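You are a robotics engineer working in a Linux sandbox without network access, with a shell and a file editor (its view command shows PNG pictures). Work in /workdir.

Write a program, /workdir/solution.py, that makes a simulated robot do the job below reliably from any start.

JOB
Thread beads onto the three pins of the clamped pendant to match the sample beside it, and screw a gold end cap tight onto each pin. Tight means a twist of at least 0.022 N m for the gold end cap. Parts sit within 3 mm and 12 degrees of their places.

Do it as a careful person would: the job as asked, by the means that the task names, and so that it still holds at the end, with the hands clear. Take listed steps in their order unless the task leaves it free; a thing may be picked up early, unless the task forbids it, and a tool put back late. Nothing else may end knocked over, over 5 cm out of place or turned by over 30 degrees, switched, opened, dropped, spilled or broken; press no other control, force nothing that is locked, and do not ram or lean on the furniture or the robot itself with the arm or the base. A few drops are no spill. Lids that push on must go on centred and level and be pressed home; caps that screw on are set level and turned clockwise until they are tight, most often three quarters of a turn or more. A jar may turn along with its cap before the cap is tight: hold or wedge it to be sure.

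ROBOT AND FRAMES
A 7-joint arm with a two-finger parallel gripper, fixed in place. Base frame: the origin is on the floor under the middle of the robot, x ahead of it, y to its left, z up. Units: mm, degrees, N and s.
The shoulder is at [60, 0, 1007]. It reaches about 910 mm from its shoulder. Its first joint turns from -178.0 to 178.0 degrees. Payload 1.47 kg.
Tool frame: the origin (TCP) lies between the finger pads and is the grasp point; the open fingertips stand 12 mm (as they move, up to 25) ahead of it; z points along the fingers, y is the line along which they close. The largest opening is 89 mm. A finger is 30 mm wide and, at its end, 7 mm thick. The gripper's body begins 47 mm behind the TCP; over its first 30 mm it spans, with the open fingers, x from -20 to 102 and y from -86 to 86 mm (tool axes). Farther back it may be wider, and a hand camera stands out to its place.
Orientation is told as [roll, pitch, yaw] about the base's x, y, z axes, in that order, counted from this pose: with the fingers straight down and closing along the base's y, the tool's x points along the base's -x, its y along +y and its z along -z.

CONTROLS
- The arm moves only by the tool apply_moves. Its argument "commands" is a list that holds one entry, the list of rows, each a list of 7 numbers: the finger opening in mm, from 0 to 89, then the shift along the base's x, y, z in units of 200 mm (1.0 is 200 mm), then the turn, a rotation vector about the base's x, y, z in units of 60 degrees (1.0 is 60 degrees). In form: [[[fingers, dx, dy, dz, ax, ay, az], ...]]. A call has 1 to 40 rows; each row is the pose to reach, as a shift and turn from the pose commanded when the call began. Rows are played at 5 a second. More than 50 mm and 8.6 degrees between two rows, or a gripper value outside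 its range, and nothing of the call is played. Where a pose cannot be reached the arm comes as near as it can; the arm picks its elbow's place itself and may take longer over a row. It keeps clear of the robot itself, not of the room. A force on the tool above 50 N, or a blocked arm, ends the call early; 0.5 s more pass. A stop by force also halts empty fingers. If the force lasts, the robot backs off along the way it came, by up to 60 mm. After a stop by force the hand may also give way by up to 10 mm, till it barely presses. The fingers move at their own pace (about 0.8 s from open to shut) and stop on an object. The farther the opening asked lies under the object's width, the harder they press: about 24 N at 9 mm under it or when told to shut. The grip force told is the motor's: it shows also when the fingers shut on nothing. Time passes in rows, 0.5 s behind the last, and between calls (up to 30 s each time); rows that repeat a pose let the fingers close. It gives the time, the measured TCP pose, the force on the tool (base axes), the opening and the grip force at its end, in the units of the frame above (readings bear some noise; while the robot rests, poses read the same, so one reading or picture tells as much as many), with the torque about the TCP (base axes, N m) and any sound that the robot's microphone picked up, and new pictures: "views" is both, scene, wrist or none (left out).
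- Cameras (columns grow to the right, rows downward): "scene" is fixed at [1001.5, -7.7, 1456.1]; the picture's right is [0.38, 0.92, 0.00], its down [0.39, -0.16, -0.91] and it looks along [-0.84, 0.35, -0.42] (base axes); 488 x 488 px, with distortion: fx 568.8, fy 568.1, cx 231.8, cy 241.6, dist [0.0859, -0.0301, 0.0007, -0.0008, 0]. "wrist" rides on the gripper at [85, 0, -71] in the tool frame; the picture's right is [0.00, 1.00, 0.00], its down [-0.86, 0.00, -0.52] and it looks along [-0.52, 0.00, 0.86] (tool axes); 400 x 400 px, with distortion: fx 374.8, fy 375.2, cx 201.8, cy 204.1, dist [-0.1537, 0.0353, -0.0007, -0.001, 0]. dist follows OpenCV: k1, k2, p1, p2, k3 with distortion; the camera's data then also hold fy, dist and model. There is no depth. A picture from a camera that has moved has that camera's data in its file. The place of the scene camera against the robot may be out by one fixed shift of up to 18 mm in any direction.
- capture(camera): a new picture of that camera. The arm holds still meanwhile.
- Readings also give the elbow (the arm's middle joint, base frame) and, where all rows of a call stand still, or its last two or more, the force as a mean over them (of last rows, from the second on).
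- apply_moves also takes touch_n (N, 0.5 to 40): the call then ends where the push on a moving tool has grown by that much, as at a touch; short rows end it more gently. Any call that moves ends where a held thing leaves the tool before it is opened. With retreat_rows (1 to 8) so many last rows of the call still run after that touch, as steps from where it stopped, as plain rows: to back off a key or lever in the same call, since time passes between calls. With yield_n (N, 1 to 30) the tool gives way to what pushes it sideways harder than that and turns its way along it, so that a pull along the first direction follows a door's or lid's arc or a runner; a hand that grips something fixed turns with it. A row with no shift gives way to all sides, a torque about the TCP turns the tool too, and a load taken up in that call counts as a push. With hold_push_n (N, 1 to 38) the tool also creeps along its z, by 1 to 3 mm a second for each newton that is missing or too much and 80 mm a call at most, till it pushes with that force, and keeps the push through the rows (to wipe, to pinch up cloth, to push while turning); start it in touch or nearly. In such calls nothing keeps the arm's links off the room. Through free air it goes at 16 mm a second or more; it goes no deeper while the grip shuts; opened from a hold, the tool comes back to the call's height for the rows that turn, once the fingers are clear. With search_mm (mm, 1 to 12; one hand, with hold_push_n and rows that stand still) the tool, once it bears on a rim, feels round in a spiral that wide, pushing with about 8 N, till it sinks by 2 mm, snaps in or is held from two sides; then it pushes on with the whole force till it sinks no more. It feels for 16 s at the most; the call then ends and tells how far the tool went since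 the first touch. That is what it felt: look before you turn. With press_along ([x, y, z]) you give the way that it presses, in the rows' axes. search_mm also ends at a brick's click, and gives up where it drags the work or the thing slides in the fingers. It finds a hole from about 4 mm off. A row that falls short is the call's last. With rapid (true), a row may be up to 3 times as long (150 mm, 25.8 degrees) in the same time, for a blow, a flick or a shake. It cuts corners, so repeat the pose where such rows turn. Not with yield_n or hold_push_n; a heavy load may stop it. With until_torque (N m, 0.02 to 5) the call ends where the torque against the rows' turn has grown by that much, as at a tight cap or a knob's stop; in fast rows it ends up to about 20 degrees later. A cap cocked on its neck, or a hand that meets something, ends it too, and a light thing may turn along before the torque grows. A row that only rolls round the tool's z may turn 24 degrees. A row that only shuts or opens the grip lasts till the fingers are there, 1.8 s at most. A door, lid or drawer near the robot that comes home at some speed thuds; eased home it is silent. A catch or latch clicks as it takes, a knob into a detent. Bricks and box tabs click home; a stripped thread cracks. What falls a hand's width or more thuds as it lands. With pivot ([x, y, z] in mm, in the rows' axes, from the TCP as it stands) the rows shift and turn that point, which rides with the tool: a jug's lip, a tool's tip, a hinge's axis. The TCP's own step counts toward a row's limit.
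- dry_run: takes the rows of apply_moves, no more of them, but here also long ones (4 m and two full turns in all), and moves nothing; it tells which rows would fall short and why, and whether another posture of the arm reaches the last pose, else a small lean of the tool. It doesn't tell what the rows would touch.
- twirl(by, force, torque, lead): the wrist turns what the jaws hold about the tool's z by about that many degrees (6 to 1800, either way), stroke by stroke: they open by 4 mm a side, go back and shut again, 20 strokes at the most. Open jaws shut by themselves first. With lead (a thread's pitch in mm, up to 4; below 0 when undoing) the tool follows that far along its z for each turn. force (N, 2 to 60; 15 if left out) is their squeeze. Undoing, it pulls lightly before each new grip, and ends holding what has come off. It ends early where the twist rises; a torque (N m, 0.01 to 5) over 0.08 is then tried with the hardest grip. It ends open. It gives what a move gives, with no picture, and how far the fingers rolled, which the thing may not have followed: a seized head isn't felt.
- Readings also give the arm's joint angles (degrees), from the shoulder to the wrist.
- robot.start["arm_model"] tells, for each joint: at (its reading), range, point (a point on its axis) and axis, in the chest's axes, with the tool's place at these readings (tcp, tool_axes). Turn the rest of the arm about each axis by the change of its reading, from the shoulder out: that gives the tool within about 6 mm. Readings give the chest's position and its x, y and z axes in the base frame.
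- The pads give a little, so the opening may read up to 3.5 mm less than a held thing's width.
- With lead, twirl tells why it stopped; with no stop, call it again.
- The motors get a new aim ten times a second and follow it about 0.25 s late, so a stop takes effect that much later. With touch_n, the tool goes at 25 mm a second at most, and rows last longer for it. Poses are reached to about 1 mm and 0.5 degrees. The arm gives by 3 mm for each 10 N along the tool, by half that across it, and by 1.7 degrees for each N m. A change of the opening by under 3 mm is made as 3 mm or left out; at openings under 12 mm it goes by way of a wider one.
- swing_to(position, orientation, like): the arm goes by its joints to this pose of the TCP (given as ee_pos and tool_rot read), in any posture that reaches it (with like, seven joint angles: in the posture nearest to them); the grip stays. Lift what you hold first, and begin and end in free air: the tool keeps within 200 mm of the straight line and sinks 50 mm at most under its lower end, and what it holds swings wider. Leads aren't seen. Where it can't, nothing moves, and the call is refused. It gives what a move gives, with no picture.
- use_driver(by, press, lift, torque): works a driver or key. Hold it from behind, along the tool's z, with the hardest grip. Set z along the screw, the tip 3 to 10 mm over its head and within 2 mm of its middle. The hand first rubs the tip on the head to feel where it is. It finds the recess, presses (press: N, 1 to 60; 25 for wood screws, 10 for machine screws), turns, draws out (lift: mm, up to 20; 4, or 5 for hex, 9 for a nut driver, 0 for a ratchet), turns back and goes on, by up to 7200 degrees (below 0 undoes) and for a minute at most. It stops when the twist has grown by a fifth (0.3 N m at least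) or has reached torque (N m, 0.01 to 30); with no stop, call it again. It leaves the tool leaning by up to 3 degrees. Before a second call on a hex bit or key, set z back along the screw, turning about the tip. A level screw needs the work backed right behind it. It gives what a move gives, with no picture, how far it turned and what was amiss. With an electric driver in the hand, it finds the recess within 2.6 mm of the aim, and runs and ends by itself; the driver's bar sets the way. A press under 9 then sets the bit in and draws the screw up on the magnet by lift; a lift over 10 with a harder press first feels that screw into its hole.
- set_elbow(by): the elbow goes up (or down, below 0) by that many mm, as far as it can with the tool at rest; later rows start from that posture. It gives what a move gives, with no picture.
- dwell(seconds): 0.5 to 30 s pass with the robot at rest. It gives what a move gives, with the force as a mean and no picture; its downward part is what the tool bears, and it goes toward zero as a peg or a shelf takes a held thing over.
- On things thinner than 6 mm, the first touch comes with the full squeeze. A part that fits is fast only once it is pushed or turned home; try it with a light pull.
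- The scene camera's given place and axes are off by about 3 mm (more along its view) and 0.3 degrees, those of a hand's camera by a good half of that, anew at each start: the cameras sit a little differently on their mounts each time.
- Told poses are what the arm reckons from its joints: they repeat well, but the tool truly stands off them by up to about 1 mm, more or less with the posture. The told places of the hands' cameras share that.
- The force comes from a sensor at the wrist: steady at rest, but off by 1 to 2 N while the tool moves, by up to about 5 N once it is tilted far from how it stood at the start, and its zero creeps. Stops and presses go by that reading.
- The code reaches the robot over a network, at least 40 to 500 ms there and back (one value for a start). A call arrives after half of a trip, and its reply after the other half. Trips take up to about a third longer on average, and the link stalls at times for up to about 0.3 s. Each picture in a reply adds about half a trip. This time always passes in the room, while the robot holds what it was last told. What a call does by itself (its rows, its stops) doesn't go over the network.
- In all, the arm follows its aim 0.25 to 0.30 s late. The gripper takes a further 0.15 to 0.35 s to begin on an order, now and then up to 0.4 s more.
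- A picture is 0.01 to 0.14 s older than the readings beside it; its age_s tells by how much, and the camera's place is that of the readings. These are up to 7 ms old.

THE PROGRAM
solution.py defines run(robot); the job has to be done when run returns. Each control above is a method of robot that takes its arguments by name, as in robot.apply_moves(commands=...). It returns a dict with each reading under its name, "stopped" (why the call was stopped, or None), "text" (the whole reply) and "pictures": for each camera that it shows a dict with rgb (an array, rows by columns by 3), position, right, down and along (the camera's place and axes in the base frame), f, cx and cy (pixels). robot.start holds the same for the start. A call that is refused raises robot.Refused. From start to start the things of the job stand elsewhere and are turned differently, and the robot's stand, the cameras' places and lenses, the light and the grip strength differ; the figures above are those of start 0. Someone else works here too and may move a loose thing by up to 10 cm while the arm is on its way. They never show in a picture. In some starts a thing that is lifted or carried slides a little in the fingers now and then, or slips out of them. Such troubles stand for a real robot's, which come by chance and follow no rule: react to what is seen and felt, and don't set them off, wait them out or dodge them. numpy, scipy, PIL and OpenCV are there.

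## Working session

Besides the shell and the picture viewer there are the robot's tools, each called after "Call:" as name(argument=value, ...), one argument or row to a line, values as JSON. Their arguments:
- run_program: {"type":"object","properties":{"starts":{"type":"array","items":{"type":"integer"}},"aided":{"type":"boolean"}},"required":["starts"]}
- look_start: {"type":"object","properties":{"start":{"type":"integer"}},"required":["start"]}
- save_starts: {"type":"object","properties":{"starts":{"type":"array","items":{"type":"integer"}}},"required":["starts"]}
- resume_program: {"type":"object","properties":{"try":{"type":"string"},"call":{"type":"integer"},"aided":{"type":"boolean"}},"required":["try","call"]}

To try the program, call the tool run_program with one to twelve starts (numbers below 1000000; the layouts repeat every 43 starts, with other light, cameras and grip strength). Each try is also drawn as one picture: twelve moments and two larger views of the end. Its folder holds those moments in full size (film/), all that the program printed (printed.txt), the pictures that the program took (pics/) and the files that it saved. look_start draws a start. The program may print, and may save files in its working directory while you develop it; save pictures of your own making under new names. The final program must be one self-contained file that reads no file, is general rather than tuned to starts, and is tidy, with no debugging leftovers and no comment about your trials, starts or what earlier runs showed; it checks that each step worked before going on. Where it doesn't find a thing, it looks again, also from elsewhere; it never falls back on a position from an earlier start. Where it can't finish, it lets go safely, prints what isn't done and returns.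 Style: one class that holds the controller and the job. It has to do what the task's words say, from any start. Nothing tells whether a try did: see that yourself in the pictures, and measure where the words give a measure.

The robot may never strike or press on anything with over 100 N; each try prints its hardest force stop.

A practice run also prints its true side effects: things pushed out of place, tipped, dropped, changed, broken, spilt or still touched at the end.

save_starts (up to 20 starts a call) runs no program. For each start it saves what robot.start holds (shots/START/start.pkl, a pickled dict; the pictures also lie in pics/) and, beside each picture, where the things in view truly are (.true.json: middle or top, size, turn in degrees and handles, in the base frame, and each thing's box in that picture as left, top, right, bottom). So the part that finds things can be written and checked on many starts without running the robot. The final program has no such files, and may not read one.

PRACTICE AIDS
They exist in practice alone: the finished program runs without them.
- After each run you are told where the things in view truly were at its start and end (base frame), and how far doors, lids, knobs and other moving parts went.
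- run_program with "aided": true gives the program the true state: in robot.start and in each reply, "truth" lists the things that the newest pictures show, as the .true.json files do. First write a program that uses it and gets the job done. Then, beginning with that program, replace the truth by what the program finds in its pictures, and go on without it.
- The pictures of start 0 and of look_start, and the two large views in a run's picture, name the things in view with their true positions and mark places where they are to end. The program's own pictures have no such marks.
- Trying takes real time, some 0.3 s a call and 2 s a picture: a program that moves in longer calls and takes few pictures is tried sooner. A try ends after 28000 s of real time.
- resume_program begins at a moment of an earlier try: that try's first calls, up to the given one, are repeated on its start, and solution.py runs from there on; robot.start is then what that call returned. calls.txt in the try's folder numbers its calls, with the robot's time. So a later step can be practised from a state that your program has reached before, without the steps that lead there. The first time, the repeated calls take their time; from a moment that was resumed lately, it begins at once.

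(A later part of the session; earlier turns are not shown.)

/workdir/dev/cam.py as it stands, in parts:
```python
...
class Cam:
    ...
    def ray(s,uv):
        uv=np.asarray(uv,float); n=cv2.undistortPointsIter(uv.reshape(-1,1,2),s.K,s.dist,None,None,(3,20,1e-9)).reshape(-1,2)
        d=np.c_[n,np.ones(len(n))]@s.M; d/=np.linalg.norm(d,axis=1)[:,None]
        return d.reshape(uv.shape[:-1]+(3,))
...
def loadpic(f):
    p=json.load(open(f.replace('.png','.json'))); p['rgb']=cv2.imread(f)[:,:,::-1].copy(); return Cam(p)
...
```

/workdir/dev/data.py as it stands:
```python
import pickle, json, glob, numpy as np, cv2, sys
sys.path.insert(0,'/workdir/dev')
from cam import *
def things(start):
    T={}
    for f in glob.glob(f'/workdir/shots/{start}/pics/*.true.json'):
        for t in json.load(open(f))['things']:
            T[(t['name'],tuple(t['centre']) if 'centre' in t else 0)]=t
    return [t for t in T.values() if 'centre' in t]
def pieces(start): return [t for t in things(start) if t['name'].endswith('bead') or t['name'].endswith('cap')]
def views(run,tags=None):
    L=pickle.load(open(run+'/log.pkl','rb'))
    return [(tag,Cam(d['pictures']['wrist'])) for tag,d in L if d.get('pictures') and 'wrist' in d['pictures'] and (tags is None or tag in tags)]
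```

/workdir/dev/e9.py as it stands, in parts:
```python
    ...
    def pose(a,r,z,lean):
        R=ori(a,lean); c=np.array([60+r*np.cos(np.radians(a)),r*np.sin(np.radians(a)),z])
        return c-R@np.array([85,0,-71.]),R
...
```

View /workdir/view/m.png

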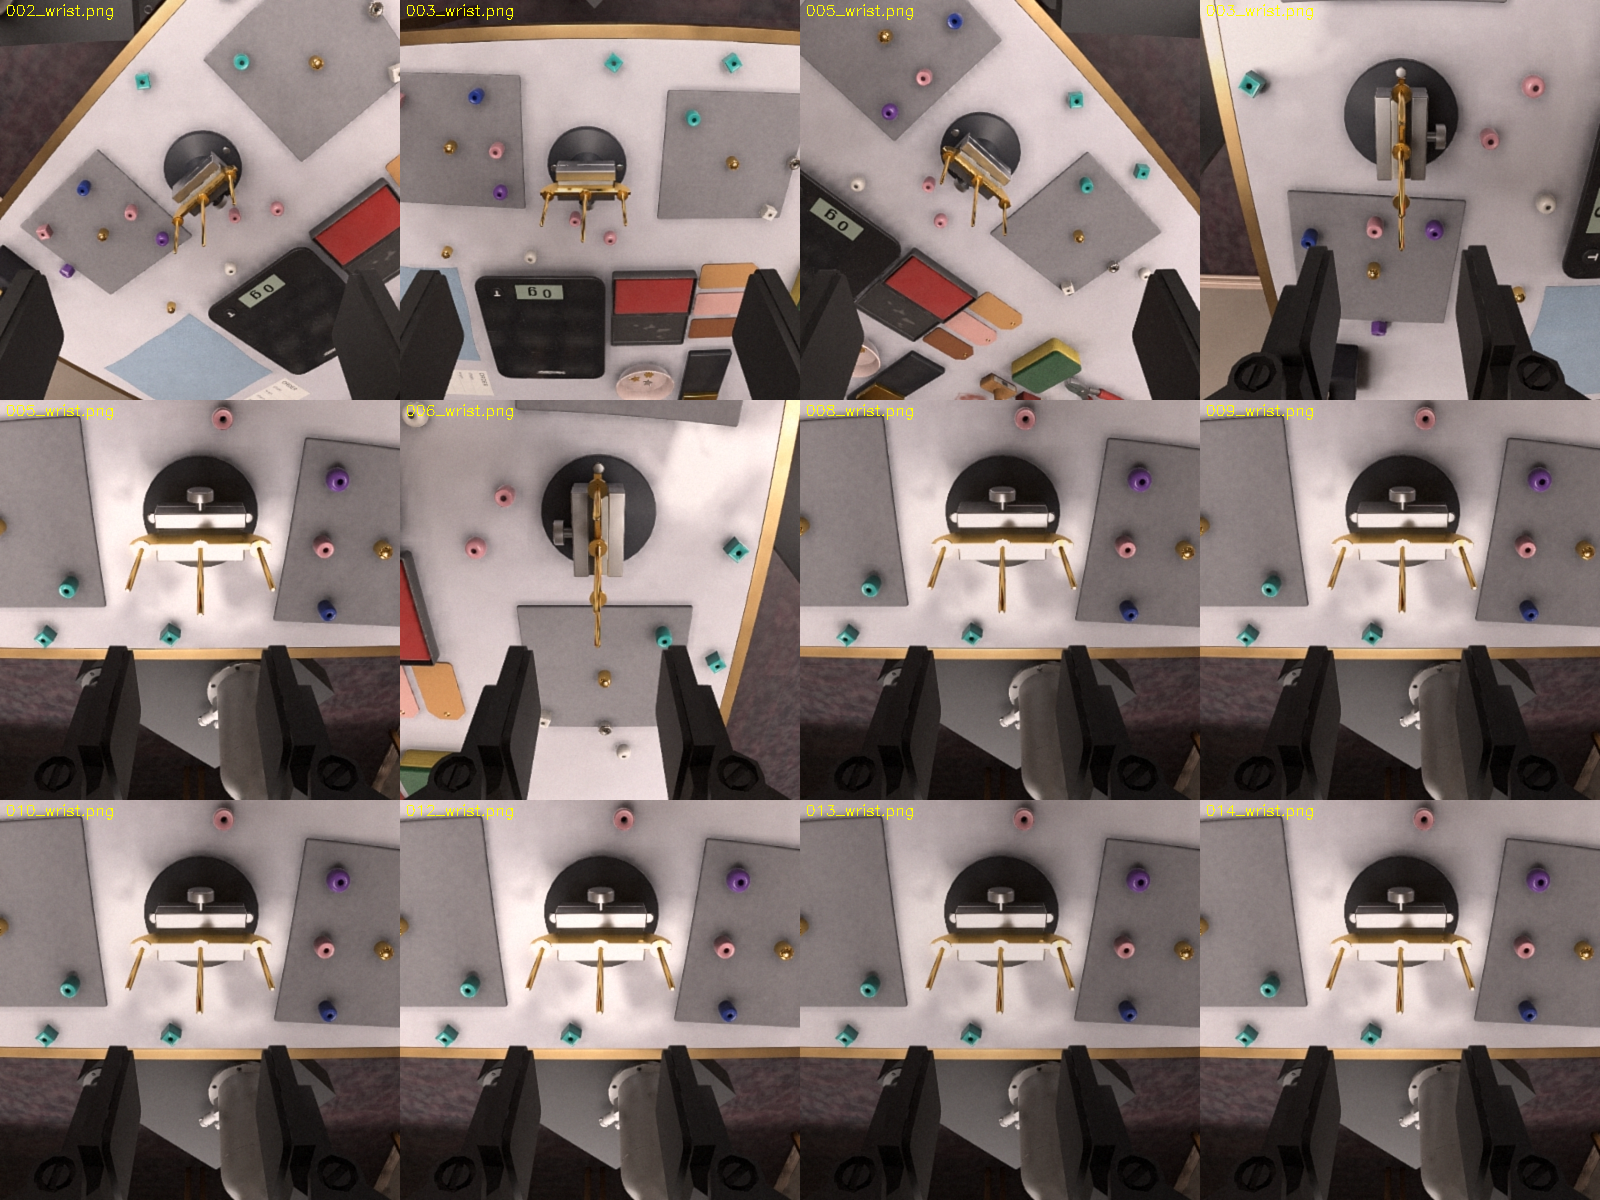

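```bash
mkdir -p /workdir/src && cd /workdir/src && cat > 0_head.py <<'E'
"""Threads beads onto the clamped pendant to match the sample, and screws on the end caps.

Lengths are in mm and angles in degrees. A pose of the hand is [x, y, z, heading, lean]: the
heading is the bearing of the tool's x (the camera's side), and the lean tips the fingers
toward that bearing, so the fingers always close along a level line.
"""
from itertools import product
from types import SimpleNamespace

import cv2
import numpy as np
from scipy import ndimage
from scipy.optimize import least_squares
from scipy.spatial.transform import Rotation

UP = np.array([0.0, 0.0, 1.0])
FINGERTIP = 24.4
WIDE_OPEN = 88.0
CAMERA_PLACE = np.array([85.0, 0.0, -71.0])
CAMERA_TILT = 31.0

# Log-chroma (red against green, yellow against blue) as seen beside the neutral bench.
COLOURS = {
    "pink": (0.29, 0.12), "teal": (-0.82, -0.35), "purple": (0.43, -0.47),
    "blue": (-0.20, -0.75), "gold": (0.18, 0.54), "pale": (0.015, 0.08),
}

PIN_PITCH = 34.0


class PendantJob:
    """The arm's controller, the hand camera's vision and the steps of the job."""

E
cat > 2_vision.py <<'E'
    # ------------------------------------------------------------------ pictures

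    def add_view(self, picture, pose, opening):
        """Keeps a wrist picture together with its geometry, brightness and chroma."""
        rgb = picture["rgb"].astype(np.float32)
        log = np.log(cv2.GaussianBlur(rgb, (0, 0), 0.7) + 4)
        light = log.mean(2)
        red, green, blue = np.moveaxis(log, 2, 0)
        view = SimpleNamespace(
            rgb=rgb, light=light - np.percentile(light, 85), pose=np.array(pose),
            chroma=np.dstack([red - green, (red + green) / 2 - blue]) - self.cast,
            told_place=np.array(picture["position"], float),
            told_axes=np.array([picture[k] for k in ("right", "down", "along")], float),
            focal=np.array([picture["f"], picture.get("fy", picture["f"])]),
            centre=np.array([picture["cx"], picture["cy"]]),
            dist=np.array(picture.get("dist", np.zeros(5)), float))
        self.mount_camera(view, self.mount)
        view.clear = np.ones(light.shape, np.float32)
        for side in (-1, 1):
            finger = np.array(list(product((-17, 17), (opening / 2 - 0.5, opening / 2 + 14),
                                           (-12, FINGERTIP + 2)))) * [1, side, 1]
            pixels = self.project(view, pose[:3] + finger @ self.axes(pose).T)
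            cv2.fillConvexPoly(view.clear, cv2.convexHull(pixels.astype(np.int32)), 0)
        return view

    def mount_camera(self, view, mount):
        """Corrects a view's place and axes by the camera's shift and turn on its mount."""
        tool = self.axes(view.pose)
        view.place = view.told_place + tool @ mount[:3]
        view.axes = Rotation.from_rotvec(tool @ mount[3:], degrees=True).apply(view.told_axes)

    @staticmethod
    def project(view, points):
        local = (points - view.place) @ view.axes.T
        depth = np.maximum(local[..., 2], 1.0)
        x, y = np.clip(local[..., 0] / depth, -1, 1), np.clip(local[..., 1] / depth, -1, 1)
        k1, k2, p1, p2, k3 = view.dist
        r2 = x * x + y * y
        gain = 1 + r2 * (k1 + r2 * (k2 + r2 * k3))
        bent = np.stack([x * gain + 2 * p1 * x * y + p2 * (r2 + 2 * x * x),
                         y * gain + 2 * p2 * x * y + p1 * (r2 + 2 * y * y)], -1)
        return bent * view.focal + view.centre

    def sample(self, view, image, points):
        """The image's values where the points are seen, and whether they are in sight."""
        pixels = self.project(view, points).astype(np.float32)
        table = pixels.reshape(-1, pixels.shape[-2], 2)
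        values = cv2.remap(image.astype(np.float32), table, None, cv2.INTER_LINEAR,
                           borderMode=cv2.BORDER_REPLICATE)
        seen = cv2.remap(view.clear, table, None, cv2.INTER_LINEAR) > 0.99
        return values.reshape(points.shape[:-1] + image.shape[2:]), seen.reshape(points.shape[:-1])

    @staticmethod
    def level_grid(middle, reach, step, height):
        ticks = np.arange(-reach, reach + step / 2, step)
        x, y = np.meshgrid(middle[0] + ticks, middle[1] + ticks, indexing="ij")
        return np.dstack([x, y, np.full_like(x, height)])

    @staticmethod
    def feature(view, name):
        """How surely each pixel is dark, plain (bench or board) or gold, from 0 to 1."""
        u, v = view.chroma[..., 0], view.chroma[..., 1]
        if name == "gold":
            return np.clip((v - 0.1) / 0.2, 0, 1) * np.clip((0.75 * v - abs(u)) / 0.1, 0, 1)
        dark = np.clip((-0.85 - view.light) / 0.3, 0, 1)
        if name == "dark":
            return dark
        return (1 - dark) * np.clip((0.09 - np.hypot(u, v)) / 0.04, 0, 1)

    def balance_colours(self, views):
        """Takes the colour of the bright parts of these views as neutral from now on."""
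        shift = np.median(np.concatenate([v.chroma[v.light > -0.3] for v in views]), axis=0)
        self.cast = self.cast + shift
        for view in views:
            view.chroma = view.chroma - shift

    def measure_bench(self, views, middle):
        """The height at which the edges in several views lie best upon one another."""
        edges = [np.minimum(ndimage.gaussian_gradient_magnitude(v.light, 1.2), 0.04) for v in views]
        heights = self.shoulder[2] + np.arange(-160.0, 30.0, 2.0)
        agreement = []
        for height in heights:
            grid = self.level_grid(middle, 240, 3, height)
            maps = [self.sample(v, e, grid) for v, e in zip(views, edges)]
            agreement.append(sum(
                np.corrcoef(a[seen_a & seen_b], b[seen_a & seen_b])[0, 1]
                for (a, seen_a), (b, seen_b) in zip(maps, maps[1:])))
        return heights[np.nanargmax(agreement)]

    def locate(self, views, pattern, middle, reach=480, step=3):
        """Finds a thing given as groups of (feature, height, plan points), all of which must show.

        Returns its place on the bench, its turn, and how well it matched (0 to 1).
        """
        layers = []
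        for name, height, _ in pattern:
            grid = self.level_grid(middle, reach, step, self.bench + height)
            maps = [self.sample(v, cv2.GaussianBlur(self.feature(v, name), (0, 0), 1.5), grid)
                    for v in views]
            layers.append((sum(m * seen for m, seen in maps)
                           / (sum(seen for _, seen in maps) + 0.3)).astype(np.float32))
        best = SimpleNamespace(match=-1.0)
        for turn in np.arange(0.0, 180.0, 4.0):
            match = 1.0
            for layer, (_, _, points) in zip(layers, pattern):
                shifts = np.array(points) @ self.plan_axes(turn)[:, :2] / step
                match = match * np.mean([cv2.warpAffine(
                    layer, np.array([[1, 0, -j], [0, 1, -i]]), layer.shape) for i, j in shifts], 0)
            cell = np.unravel_index(match.argmax(), match.shape)
            if match[cell] ** (1 / len(pattern)) > best.match:
                best = SimpleNamespace(match=match[cell] ** (1 / len(pattern)), turn=turn,
                                       place=np.append(grid[cell][:2], self.bench))
        return best

E
cat > 1_geom.py <<'E'
    # ------------------------------------------------------------------ geometry

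    @staticmethod
    def wrap(angle, period=360.0):
        return (angle + period / 2) % period - period / 2

    @staticmethod
    def unit(bearing):
        angle = np.radians(bearing)
        return np.stack([np.cos(angle), np.sin(angle), np.zeros_like(angle)], -1)

    @staticmethod
    def bearing(vector):
        return np.degrees(np.arctan2(vector[..., 1], vector[..., 0]))

    def plan_axes(self, turn):
        """Rows: the level direction of this bearing, and the one to its left."""
        return self.unit(np.array([turn, turn + 90.0]))

    def axes(self, pose):
        """The tool's x, y and z as the columns of a matrix, for one pose or many."""
        ahead, lean = self.unit(pose[..., 3]), np.radians(pose[..., 4])[..., None]
        return np.stack([ahead * np.cos(lean) + UP * np.sin(lean), self.unit(pose[..., 3] - 90),
                         ahead * np.sin(lean) - UP * np.cos(lean)], -1)

E
cd /workdir/dev && cat > off.py <<'E'
# offline access to the program's class
import glob, pickle, sys, time, numpy as np, cv2
from data import things, pieces
src=''.join(open(f).read() for f in sorted(glob.glob('/workdir/src/*.py')))
exec(compile(src,'/workdir/dev/built.py','exec')); open('/workdir/dev/built.py','w').write(src)
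np.set_printoptions(suppress=True,linewidth=170,precision=2)
def pose_of(d):
    R=Rotation.from_euler('xyz',d['tool_rot'],degrees=True).as_matrix()@np.diag([-1.,1,-1])
    return np.array([*d['ee_pos'],np.degrees(np.arctan2(R[0,1],-R[1,1])),np.degrees(np.arctan2(R[2,0],-R[2,2]))])
def blank():
    j=PendantJob.__new__(PendantJob); j.cast=np.zeros(2,np.float32); j.mount=np.zeros(6); j.shoulder=np.array([60,0,1007.]); j.bench=942.; return j
def load(j,run,tags=None):
    V=[];last=None
    for tag,d in pickle.load(open(run+'/log.pkl','rb')):
        if 'ee_pos' in d: last=d
        if d.get('pictures') and 'wrist' in d['pictures'] and (tags is None or tag in tags):
            v=j.add_view(d['pictures']['wrist'],pose_of(last),last['gripper_width']); v.tag=tag; V.append(v)
    return V
def show(ims,cols,size=None,name='m'):
    ims=[np.clip(i,0,255).astype(np.uint8) for i in ims]; ims=[i if i.ndim==3 else np.dstack([i]*3) for i in ims]
    if size: ims=[cv2.resize(i,(size,size),interpolation=cv2.INTER_CUBIC if size>i.shape[0] else cv2.INTER_AREA) for i in ims]
    while len(ims)%cols: ims.append(ims[0]*0)
    cv2.imwrite(f'/workdir/view/{name}.png',np.vstack([np.hstack(ims[k:k+cols]) for k in range(0,len(ims),cols)])[:,:,::-1])
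E
cat > t7.py <<'E'
from off import *
from cam import *
R='/workdir/runs/005_start0/pics/'
a,b=loadpic(R+'011_wrist.png'),loadpic(R+'013_wrist.png')
show([b.rgb[60:360,30:330]],1,1000)
j=blank()
ring=lambda r,n:(r*j.unit(np.arange(n)*360./n)[:,:2]).tolist()
CL=[('dark',6,ring(35,12)),('plain',3,ring(50,12)),('gold',68,[(x,0) for x in (-34,-17,0,17,34)])]
SA=[('gold',143,[(0,0)]),('gold',121,[(-34,0)]),('gold',121,[(34,0)]),('dark',52,[(x,y) for x in (-36,0,36) for y in (-22,22)])]
for s in (2,3,4,11,21,23,39,40):
    j=blank(); V=load(j,f'/workdir/runs/014_start{s}')[1:]
    j.balance_colours(V); t=time.time()
    mid=V[0].place
    h=j.measure_bench([V[2],V[0],V[3]],mid); t1=time.time()
    c=j.locate(V,CL,mid); sa=j.locate(V,SA,mid)
    T=[t for t in things(s) if 'sample' in t['name']]
    print(s,h,c,sa,T and (T[0]['centre'],T[0]['yaw']%180),round(t1-t,1),round(time.time()-t1,1))
E
python t7.py
```

```text
2 941.0 namespace(match=np.float32(0.71856517), turn=np.float64(136.0), place=array([237.1, 350.3, 942. ])) namespace(match=np.float32(0.7678225), turn=np.float64(140.0), place=array([405.1,  92.3, 942. ])) [] 0.3 0.7
3 937.0 namespace(match=np.float32(0.6878521), turn=np.float64(136.0), place=array([343.2, 385.4, 942. ])) namespace(match=np.float32(0.7109916), turn=np.float64(40.0), place=array([688.2, 136.4, 942. ])) [] 0.3 0.7
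4 949.0 namespace(match=np.float32(0.6979891), turn=np.float64(92.0), place=array([558.9, -71.2, 942. ])) namespace(match=np.float32(0.7384431), turn=np.float64(92.0), place=array([ 579.9, -389.2,  942. ])) ([583.0, -386.0, 1014.0], 92.0) 0.3 0.7
11 943.0 namespace(match=np.float32(0.7681202), turn=np.float64(136.0), place=array([234.9, 351.8, 942. ])) namespace(match=np.float32(0.7669194), turn=np.float64(144.0), place=array([462.9, 114.8, 942. ])) [] 0.3 0.7
21 933.0 namespace(match=np.float32(0.6593172), turn=np.float64(140.0), place=array([304.1, 490.7, 942. ])) namespace(match=np.float32(0.73336935), turn=np.float64(44.0), place=array([607.1, 190.7, 942. ])) [] 0.3 0.6
23 941.0 namespace(match=np.float32(0.6881618), turn=np.float64(136.0), place=array([272.6, 310.6, 942. ])) namespace(match=np.float32(0.7211859), turn=np.float64(44.0), place=array([677.6, 130.6, 942. ])) [] 0.3 0.7
39 939.0 namespace(match=np.float32(0.73359305), turn=np.float64(136.0), place=array([198.7, 456.3, 942. ])) namespace(match=np.float32(0.70047325), turn=np.float64(44.0), place=array([573.7, 246.3, 942. ])) ([467.0, 253.0, 1014.0], 166.0) 0.3 0.6
40 949.0 namespace(match=np.float32(0.6863525), turn=np.float64(88.0), place=array([414.2,  80.6, 942. ])) namespace(match=np.float32(0.7606037), turn=np.float64(72.0), place=array([ 393.2, -243.4,  942. ])) [] 0.2 0.6
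```

View /workdir/view/m.png

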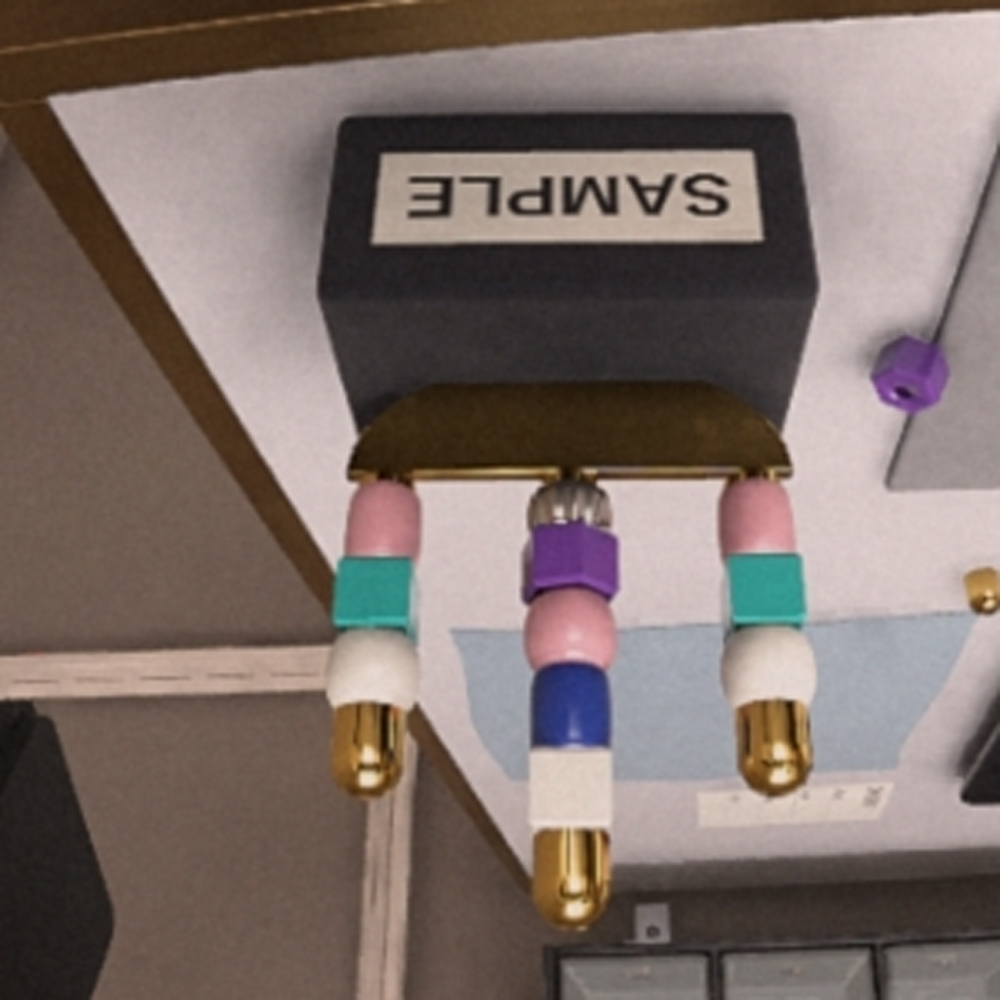

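```bash
cd /workdir/dev && cat > t8.py <<'E'
from off import *
from cam import *
R='/workdir/runs/005_start0/pics/'
b=loadpic(R+'013_wrist.png'); print(b.o,b.M[2])
j=blank(); C=np.array([426,42,0.]); ax=j.plan_axes(-51.)
def onplane(px,off=0):
    uv=(np.array(px)+.5)*.3-.5+[30,60]; d=b.ray(uv); n=ax[1]; t=((C+off*n-b.o)@n)/(d@n); P=b.o+t*d; return ((P-C)@ax[0]).round(1),(P[2]-940).round(1)
sg=np.sign((b.o-C)@ax[1])
for n,p,o in [('stand top',(320,295),30),('stand top',(818,295),30),('stand foot',(340,118),30),('plate foot',(430,384),0),('plate top',(350,472),0),('plate top',(792,472),0),('capL',(368,797),0),('capR',(776,797),0),('capM',(571,930),0),('cubeL',(370,558),6.35),('cubeL',(370,625),6.35),('wcube',(570,748),6.35),('wcube',(570,828),6.35),('hex',(570,525),8),('hex',(570,568),8)]: print(n,onplane(p,sg*o))
CL={2:(237,350,136),3:(343,385,136),4:(559,-71,92),11:(235,352,136),21:(304,491,140),23:(273,311,136),39:(199,456,136),40:(414,81,88),0:(268.5,312,135)}
for s,(x,y,t) in CL.items():
    ax=j.plan_axes(float(t))[:,:2]; P=np.array([p['centre'][:2] for p in pieces(s)])-[x,y]; Q=P@ax.T
    sm=[(np.array(t['centre'][:2])-[x,y])@ax.T for t in things(s) if 'sample' in t['name']]
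    print(s,len(Q),Q.min(0),Q.max(0),sm[:1], 'az-row',j.wrap(np.degrees(np.arctan2(y,x-60))-t+90,180).round())
import collections
for s in range(43):
    T=things(s); B=[t['centre'] for t in T if 'board' in t['name']]; S=[t['centre'] for t in T if 'sample' in t['name']]
    P=np.array([p['centre'][:2] for p in pieces(s)]); c=P.mean(0); U=np.linalg.svd(P-c)[2]; Q=(P-c)@U.T
    print(s,len(P),np.ptp(Q,axis=0).round(),end=' | ')
E
python t8.py
```

```text
[ 267.8  -84.7 1124.3] [ 0.67  0.55 -0.5 ]
stand top (np.float64(43.2), np.float64(46.5))
stand top (np.float64(-44.7), np.float64(46.5))
stand foot (np.float64(44.1), np.float64(2.2))
plate foot (np.float64(26.7), np.float64(45.0))
plate top (np.float64(40.7), np.float64(65.0))
plate top (np.float64(-42.9), np.float64(65.1))
capL (np.float64(32.6), np.float64(127.4))
capR (np.float64(-35.0), np.float64(127.5))
capM (np.float64(-1.0), np.float64(148.8))
cubeL (np.float64(34.3), np.float64(86.3))
cubeL (np.float64(33.3), np.float64(99.1))
wcube (np.float64(-0.9), np.float64(120.8))
wcube (np.float64(-0.9), np.float64(134.0))
hex (np.float64(-0.9), np.float64(80.6))
hex (np.float64(-0.9), np.float64(89.0))
2 15 [-258.75 -120.01] [302.92 111.52] [] az-row 17.0
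3 15 [-271.39 -113.98] [250.74 111.42] [] az-row 8.0
4 15 [-315.13 -120.59] [289.34 105.55] [array([-315.65,  -12.99])] az-row -10.0
11 15 [-225.59 -125.72] [285.12  97.78] [] az-row 18.0
21 15 [-270.12 -113.77] [228.67  77.06] [] az-row 14.0
23 15 [-274.13 -133.34] [224.69 106.71] [] az-row 10.0
39 14 [-236.75 -127.25] [257.61 110.03] [array([-333.8 ,  -40.14])] az-row 27.0
40 15 [-273.66 -110.43] [312.31 100.39] [] az-row 15.0
0 15 [-224.51 -124.1 ] [268.35 107.13] [array([-302.29,   79.55])] az-row 11.0
0 15 [493. 226.] | 1 15 [565. 208.] | 2 15 [573. 250.] | 3 15 [527. 219.] | 4 15 [604. 223.] | 5 15 [592. 184.] | 6 15 [485. 249.] | 7 16 [567. 206.] | 8 15 [537. 190.] | 9 16 [460. 222.] | 10 15 [537. 228.] | 11 15 [525. 228.] | 12 15 [468. 203.] | 13 15 [453. 193.] | 14 15 [546. 258.] | 15 16 [516. 246.] | 16 14 [557. 235.] | 17 15 [533. 214.] | 18 15 [557. 213.] | 19 16 [474. 232.] | 20 15 [503. 216.] | 21 15 [499. 189.] | 22 15 [525. 241.] | 23 15 [502. 272.] | 24 15 [525. 222.] | 25 15 [552. 214.] | 26 15 [512. 210.] | 27 15 [455. 197.] | 28 15 [532. 205.] | 29 14 [530. 204.] | 30 15 [567. 222.] | 31 15 [519. 212.] | 32 15 [466. 215.] | 33 15 [532. 194.] | 34 16 [542. 161.] | 35 15 [503. 234.] | 36 15 [558. 242.] | 37 14 [530. 179.] | 38 15 [502. 209.] | 39 14 [491. 270.] | 40 15 [588. 206.] | 41 15 [442. 195.] | 42 15 [466. 226.] | 
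```

```bash
cd /workdir/src && python - <<'E'
s=open('2_vision.py').read()
a=s.index("    @staticmethod\n    def feature"); b=s.index("    def balance_colours")
s=s[:a]+'''    @staticmethod
    def tint(chroma, colour):
        """How surely each chroma is of this colour, from 0 to 1."""
        typical = np.array(COLOURS[colour], np.float32)
        size = np.linalg.norm(typical)
        amount = chroma @ typical / size ** 2
        astray = np.abs(chroma @ (typical[::-1] * [1, -1])) / size ** 2
        return (np.clip((amount - 0.25) / 0.35, 0, 1) * np.clip((3.0 - amount) / 0.5, 0, 1)
                * np.clip((0.4 * amount + 0.04 / size - astray) / 0.15, 0, 1))

    def feature(self, view, name):
        """How surely each pixel is dark, plain (bench or board) or of a colour, from 0 to 1."""
        if name in COLOURS:
            return self.tint(view.chroma, name)
        dark = np.clip((-0.85 - view.light) / 0.3, 0, 1)
        if name == "dark":
            return dark
        return (1 - dark) * np.clip((0.09 - np.linalg.norm(view.chroma, axis=2)) / 0.04, 0, 1)

'''+s[b:]
s+='''    def spot_pieces(self, view):
        """Bead-sized patches of colour that lie on the open bench in this view."""
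        height = self.bench + 9
        distance = (height - view.place[2]) / view.axes[2, 2]
        grid = self.level_grid(view.place + distance * view.axes[2], round(0.7 * distance), 1,
                               height)
        chroma, seen = self.sample(view, view.chroma, grid)
        plain, _ = self.sample(view, self.feature(view, "plain"), grid)
        coded = np.clip(128 + 1000 * chroma * (plain > 0.3)[..., None], 0, 255).astype(np.uint8)
        chroma = chroma - (np.dstack([cv2.medianBlur(coded[..., k].copy(), 41)
                                      for k in (0, 1)]) - 128.0) / 1000
        span = np.hypot(*np.mgrid[-17:18, -17:18])

        def mean_over(zone, image):
            return cv2.filter2D((image * seen).astype(np.float32), -1, zone / zone.sum(),
                                borderType=cv2.BORDER_CONSTANT)

        core, ring = span <= 6, (span >= 13) & (span <= 17)
        around = np.maximum(mean_over(ring, seen), 0.6)
        free = np.clip(mean_over(ring, plain) / around / 0.7, 0, 1) * (mean_over(core, seen) > 0.99)
        spots = []
        for colour in COLOURS:
            tint = self.tint(chroma, colour)
            score = (mean_over(core, tint) - 1.5 * mean_over(ring, tint) / around) * free
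            score = cv2.GaussianBlur(score, (0, 0), 2.5)
            peaks = (score > 0.3) & (score == ndimage.maximum_filter(score, 15))
            spots += [SimpleNamespace(place=place, colour=colour, strength=strength)
                      for place, strength in zip(grid[peaks], score[peaks])]
        spots.sort(key=lambda spot: -spot.strength)
        return [spot for k, spot in enumerate(spots)
                if all(np.linalg.norm(spot.place - other.place) > 11 for other in spots[:k])]

'''
open('2_vision.py','w').write(s)
E
cd ../dev; cat > t7.py <<'E'
from off import *
j=blank()
ring=lambda r,n:(r*j.unit(np.arange(n)*360./n)[:,:2]).tolist()
CL=[('dark',6,ring(35,12)),('plain',3,ring(50,12)),('gold',68,[(x,0) for x in (-34,-17,0,17,34)])]
SA=[('gold',142,[(0,0)]),('gold',121,[(-34,0)]),('gold',121,[(34,0)]),('dark',42,[(x,y) for x in (-36,0,36) for y in (-22,22)]),('plain',3,[(x,y) for x in (-60,0,60) for y in (-45,45)]+[(-60,0),(60,0)])]
ims=[]
for s in (2,3,4,11,21,23,39,40):
    j=blank(); V=load(j,f'/workdir/runs/014_start{s}')[1:]
    j.balance_colours(V); t=time.time()
    mid=V[0].place
    c=j.locate(V,CL,mid); sa=j.locate(V,SA,mid)
    print(s,c.place,c.turn,round(c.match,2),sa.place,sa.turn,round(sa.match,2))
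    T=pieces(s); hit={k:[] for k in range(len(T))}; t=time.time(); fp=[]
    for v in V:
        for sp in j.spot_pieces(v):
            d=[np.linalg.norm(sp.place[:2]-p['centre'][:2]) for p in T]; k=np.argmin(d)
            if d[k]<8: hit[k].append((sp.colour,sp.strength,d[k]))
            else:
                uv=j.project(v,sp.place); im=cv2.resize(cv2.getRectSubPix(v.rgb,(50,50),tuple(map(float,uv))),(100,100)); cv2.putText(im,f'{s} {sp.colour} {sp.strength:.2f}',(1,10),0,0.35,(255,255,0)); ims.append(im)
    print('   ',[(T[k]['name'][:11],[(c,round(float(st),2)) for c,st,_ in h]) for k,h in hit.items() if not h or min(x[1] for x in h)<0.45 or any(c not in T[k]['name'].replace('white','pale').replace('silver','pale') for c,_,_ in h)],'maxerr',round(max(x[2] for h in hit.values() for x in h),1),round((time.time()-t)/len(V),2))
print(len(ims)); show(ims[:128],16)
E
python t7.py
```

```text
2 [237.1 350.3 942. ] 136.0 0.71 [405.1  92.3 942. ] 140.0 0.76
    [('silver ribb', [('pale', 0.3), ('pale', 0.61), ('pale', 0.82)])] maxerr 7.7 0.13
3 [340.2 388.4 942. ] 136.0 0.67 [694.2 142.4 942. ] 40.0 0.6
    [('teal barrel', [('teal', 0.51), ('teal', 0.8), ('teal', 0.74), ('teal', 0.4)])] maxerr 7.8 0.12
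4 [558.9 -71.2 942. ] 88.0 0.69 [ 579.9 -389.2  942. ] 92.0 0.76
    [] maxerr 7.7 0.12
11 [234.9 351.8 942. ] 136.0 0.77 [462.9 114.8 942. ] 144.0 0.76
    [] maxerr 5.5 0.12
21 [304.1 490.7 942. ] 140.0 0.66 [103.1 520.7 942. ] 136.0 0.62
    [] maxerr 6.3 0.12
23 [272.6 310.6 942. ] 136.0 0.68 [494.6  94.6 942. ] 132.0 0.71
    [('pink round ', [('pink', 0.42), ('pink', 0.89), ('pink', 0.9)])] maxerr 6.9 0.12
39 [195.7 459.3 942. ] 136.0 0.72 [447.7 144.3 942. ] 44.0 0.6
    [('blue barrel', [('blue', 0.74), ('blue', 0.69), ('blue', 0.38)])] maxerr 6.9 0.12
40 [414.2  80.6 942. ] 88.0 0.68 [ 393.2 -246.4  942. ] 76.0 0.74
    [] maxerr 5.5 0.12
359
```

View /workdir/view/m.png

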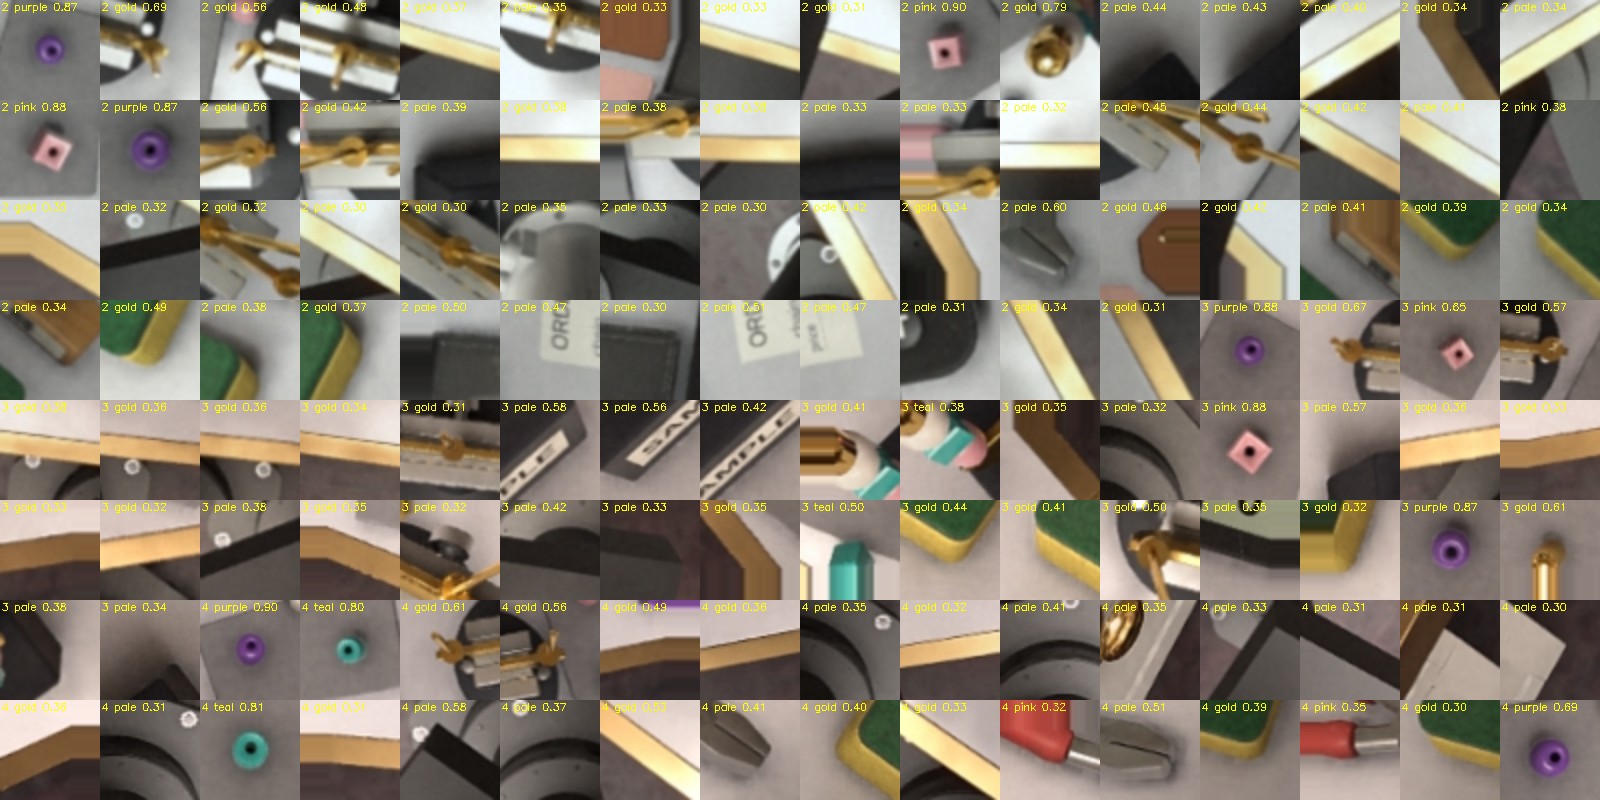

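```bash
cd /workdir/dev; cat > t9.py <<'E'
from off import *
ims=[]
for s,(x,y,t) in {3:(536,114,-46),21:(534,226,-43),39:(467,253,-14),23:(498,98,-44)}.items():
    j=blank(); V=load(j,f'/workdir/runs/014_start{s}')[1:]
    j.balance_colours(V)
    row=[]
    for v in V:
        uv=j.project(v,np.array([x,y,1040.]))
        if (uv>-30).all() and (uv<430).all() and len(row)<4:
            row.append(v.rgb); row.append(255*np.dstack([j.feature(v,n) for n in ('gold','plain','dark')]))
    while len(row)<4: row.append(row[0]*0)
    ims+=row
show(ims,4,320)
E
python t9.py
```

```text
(no output)
```

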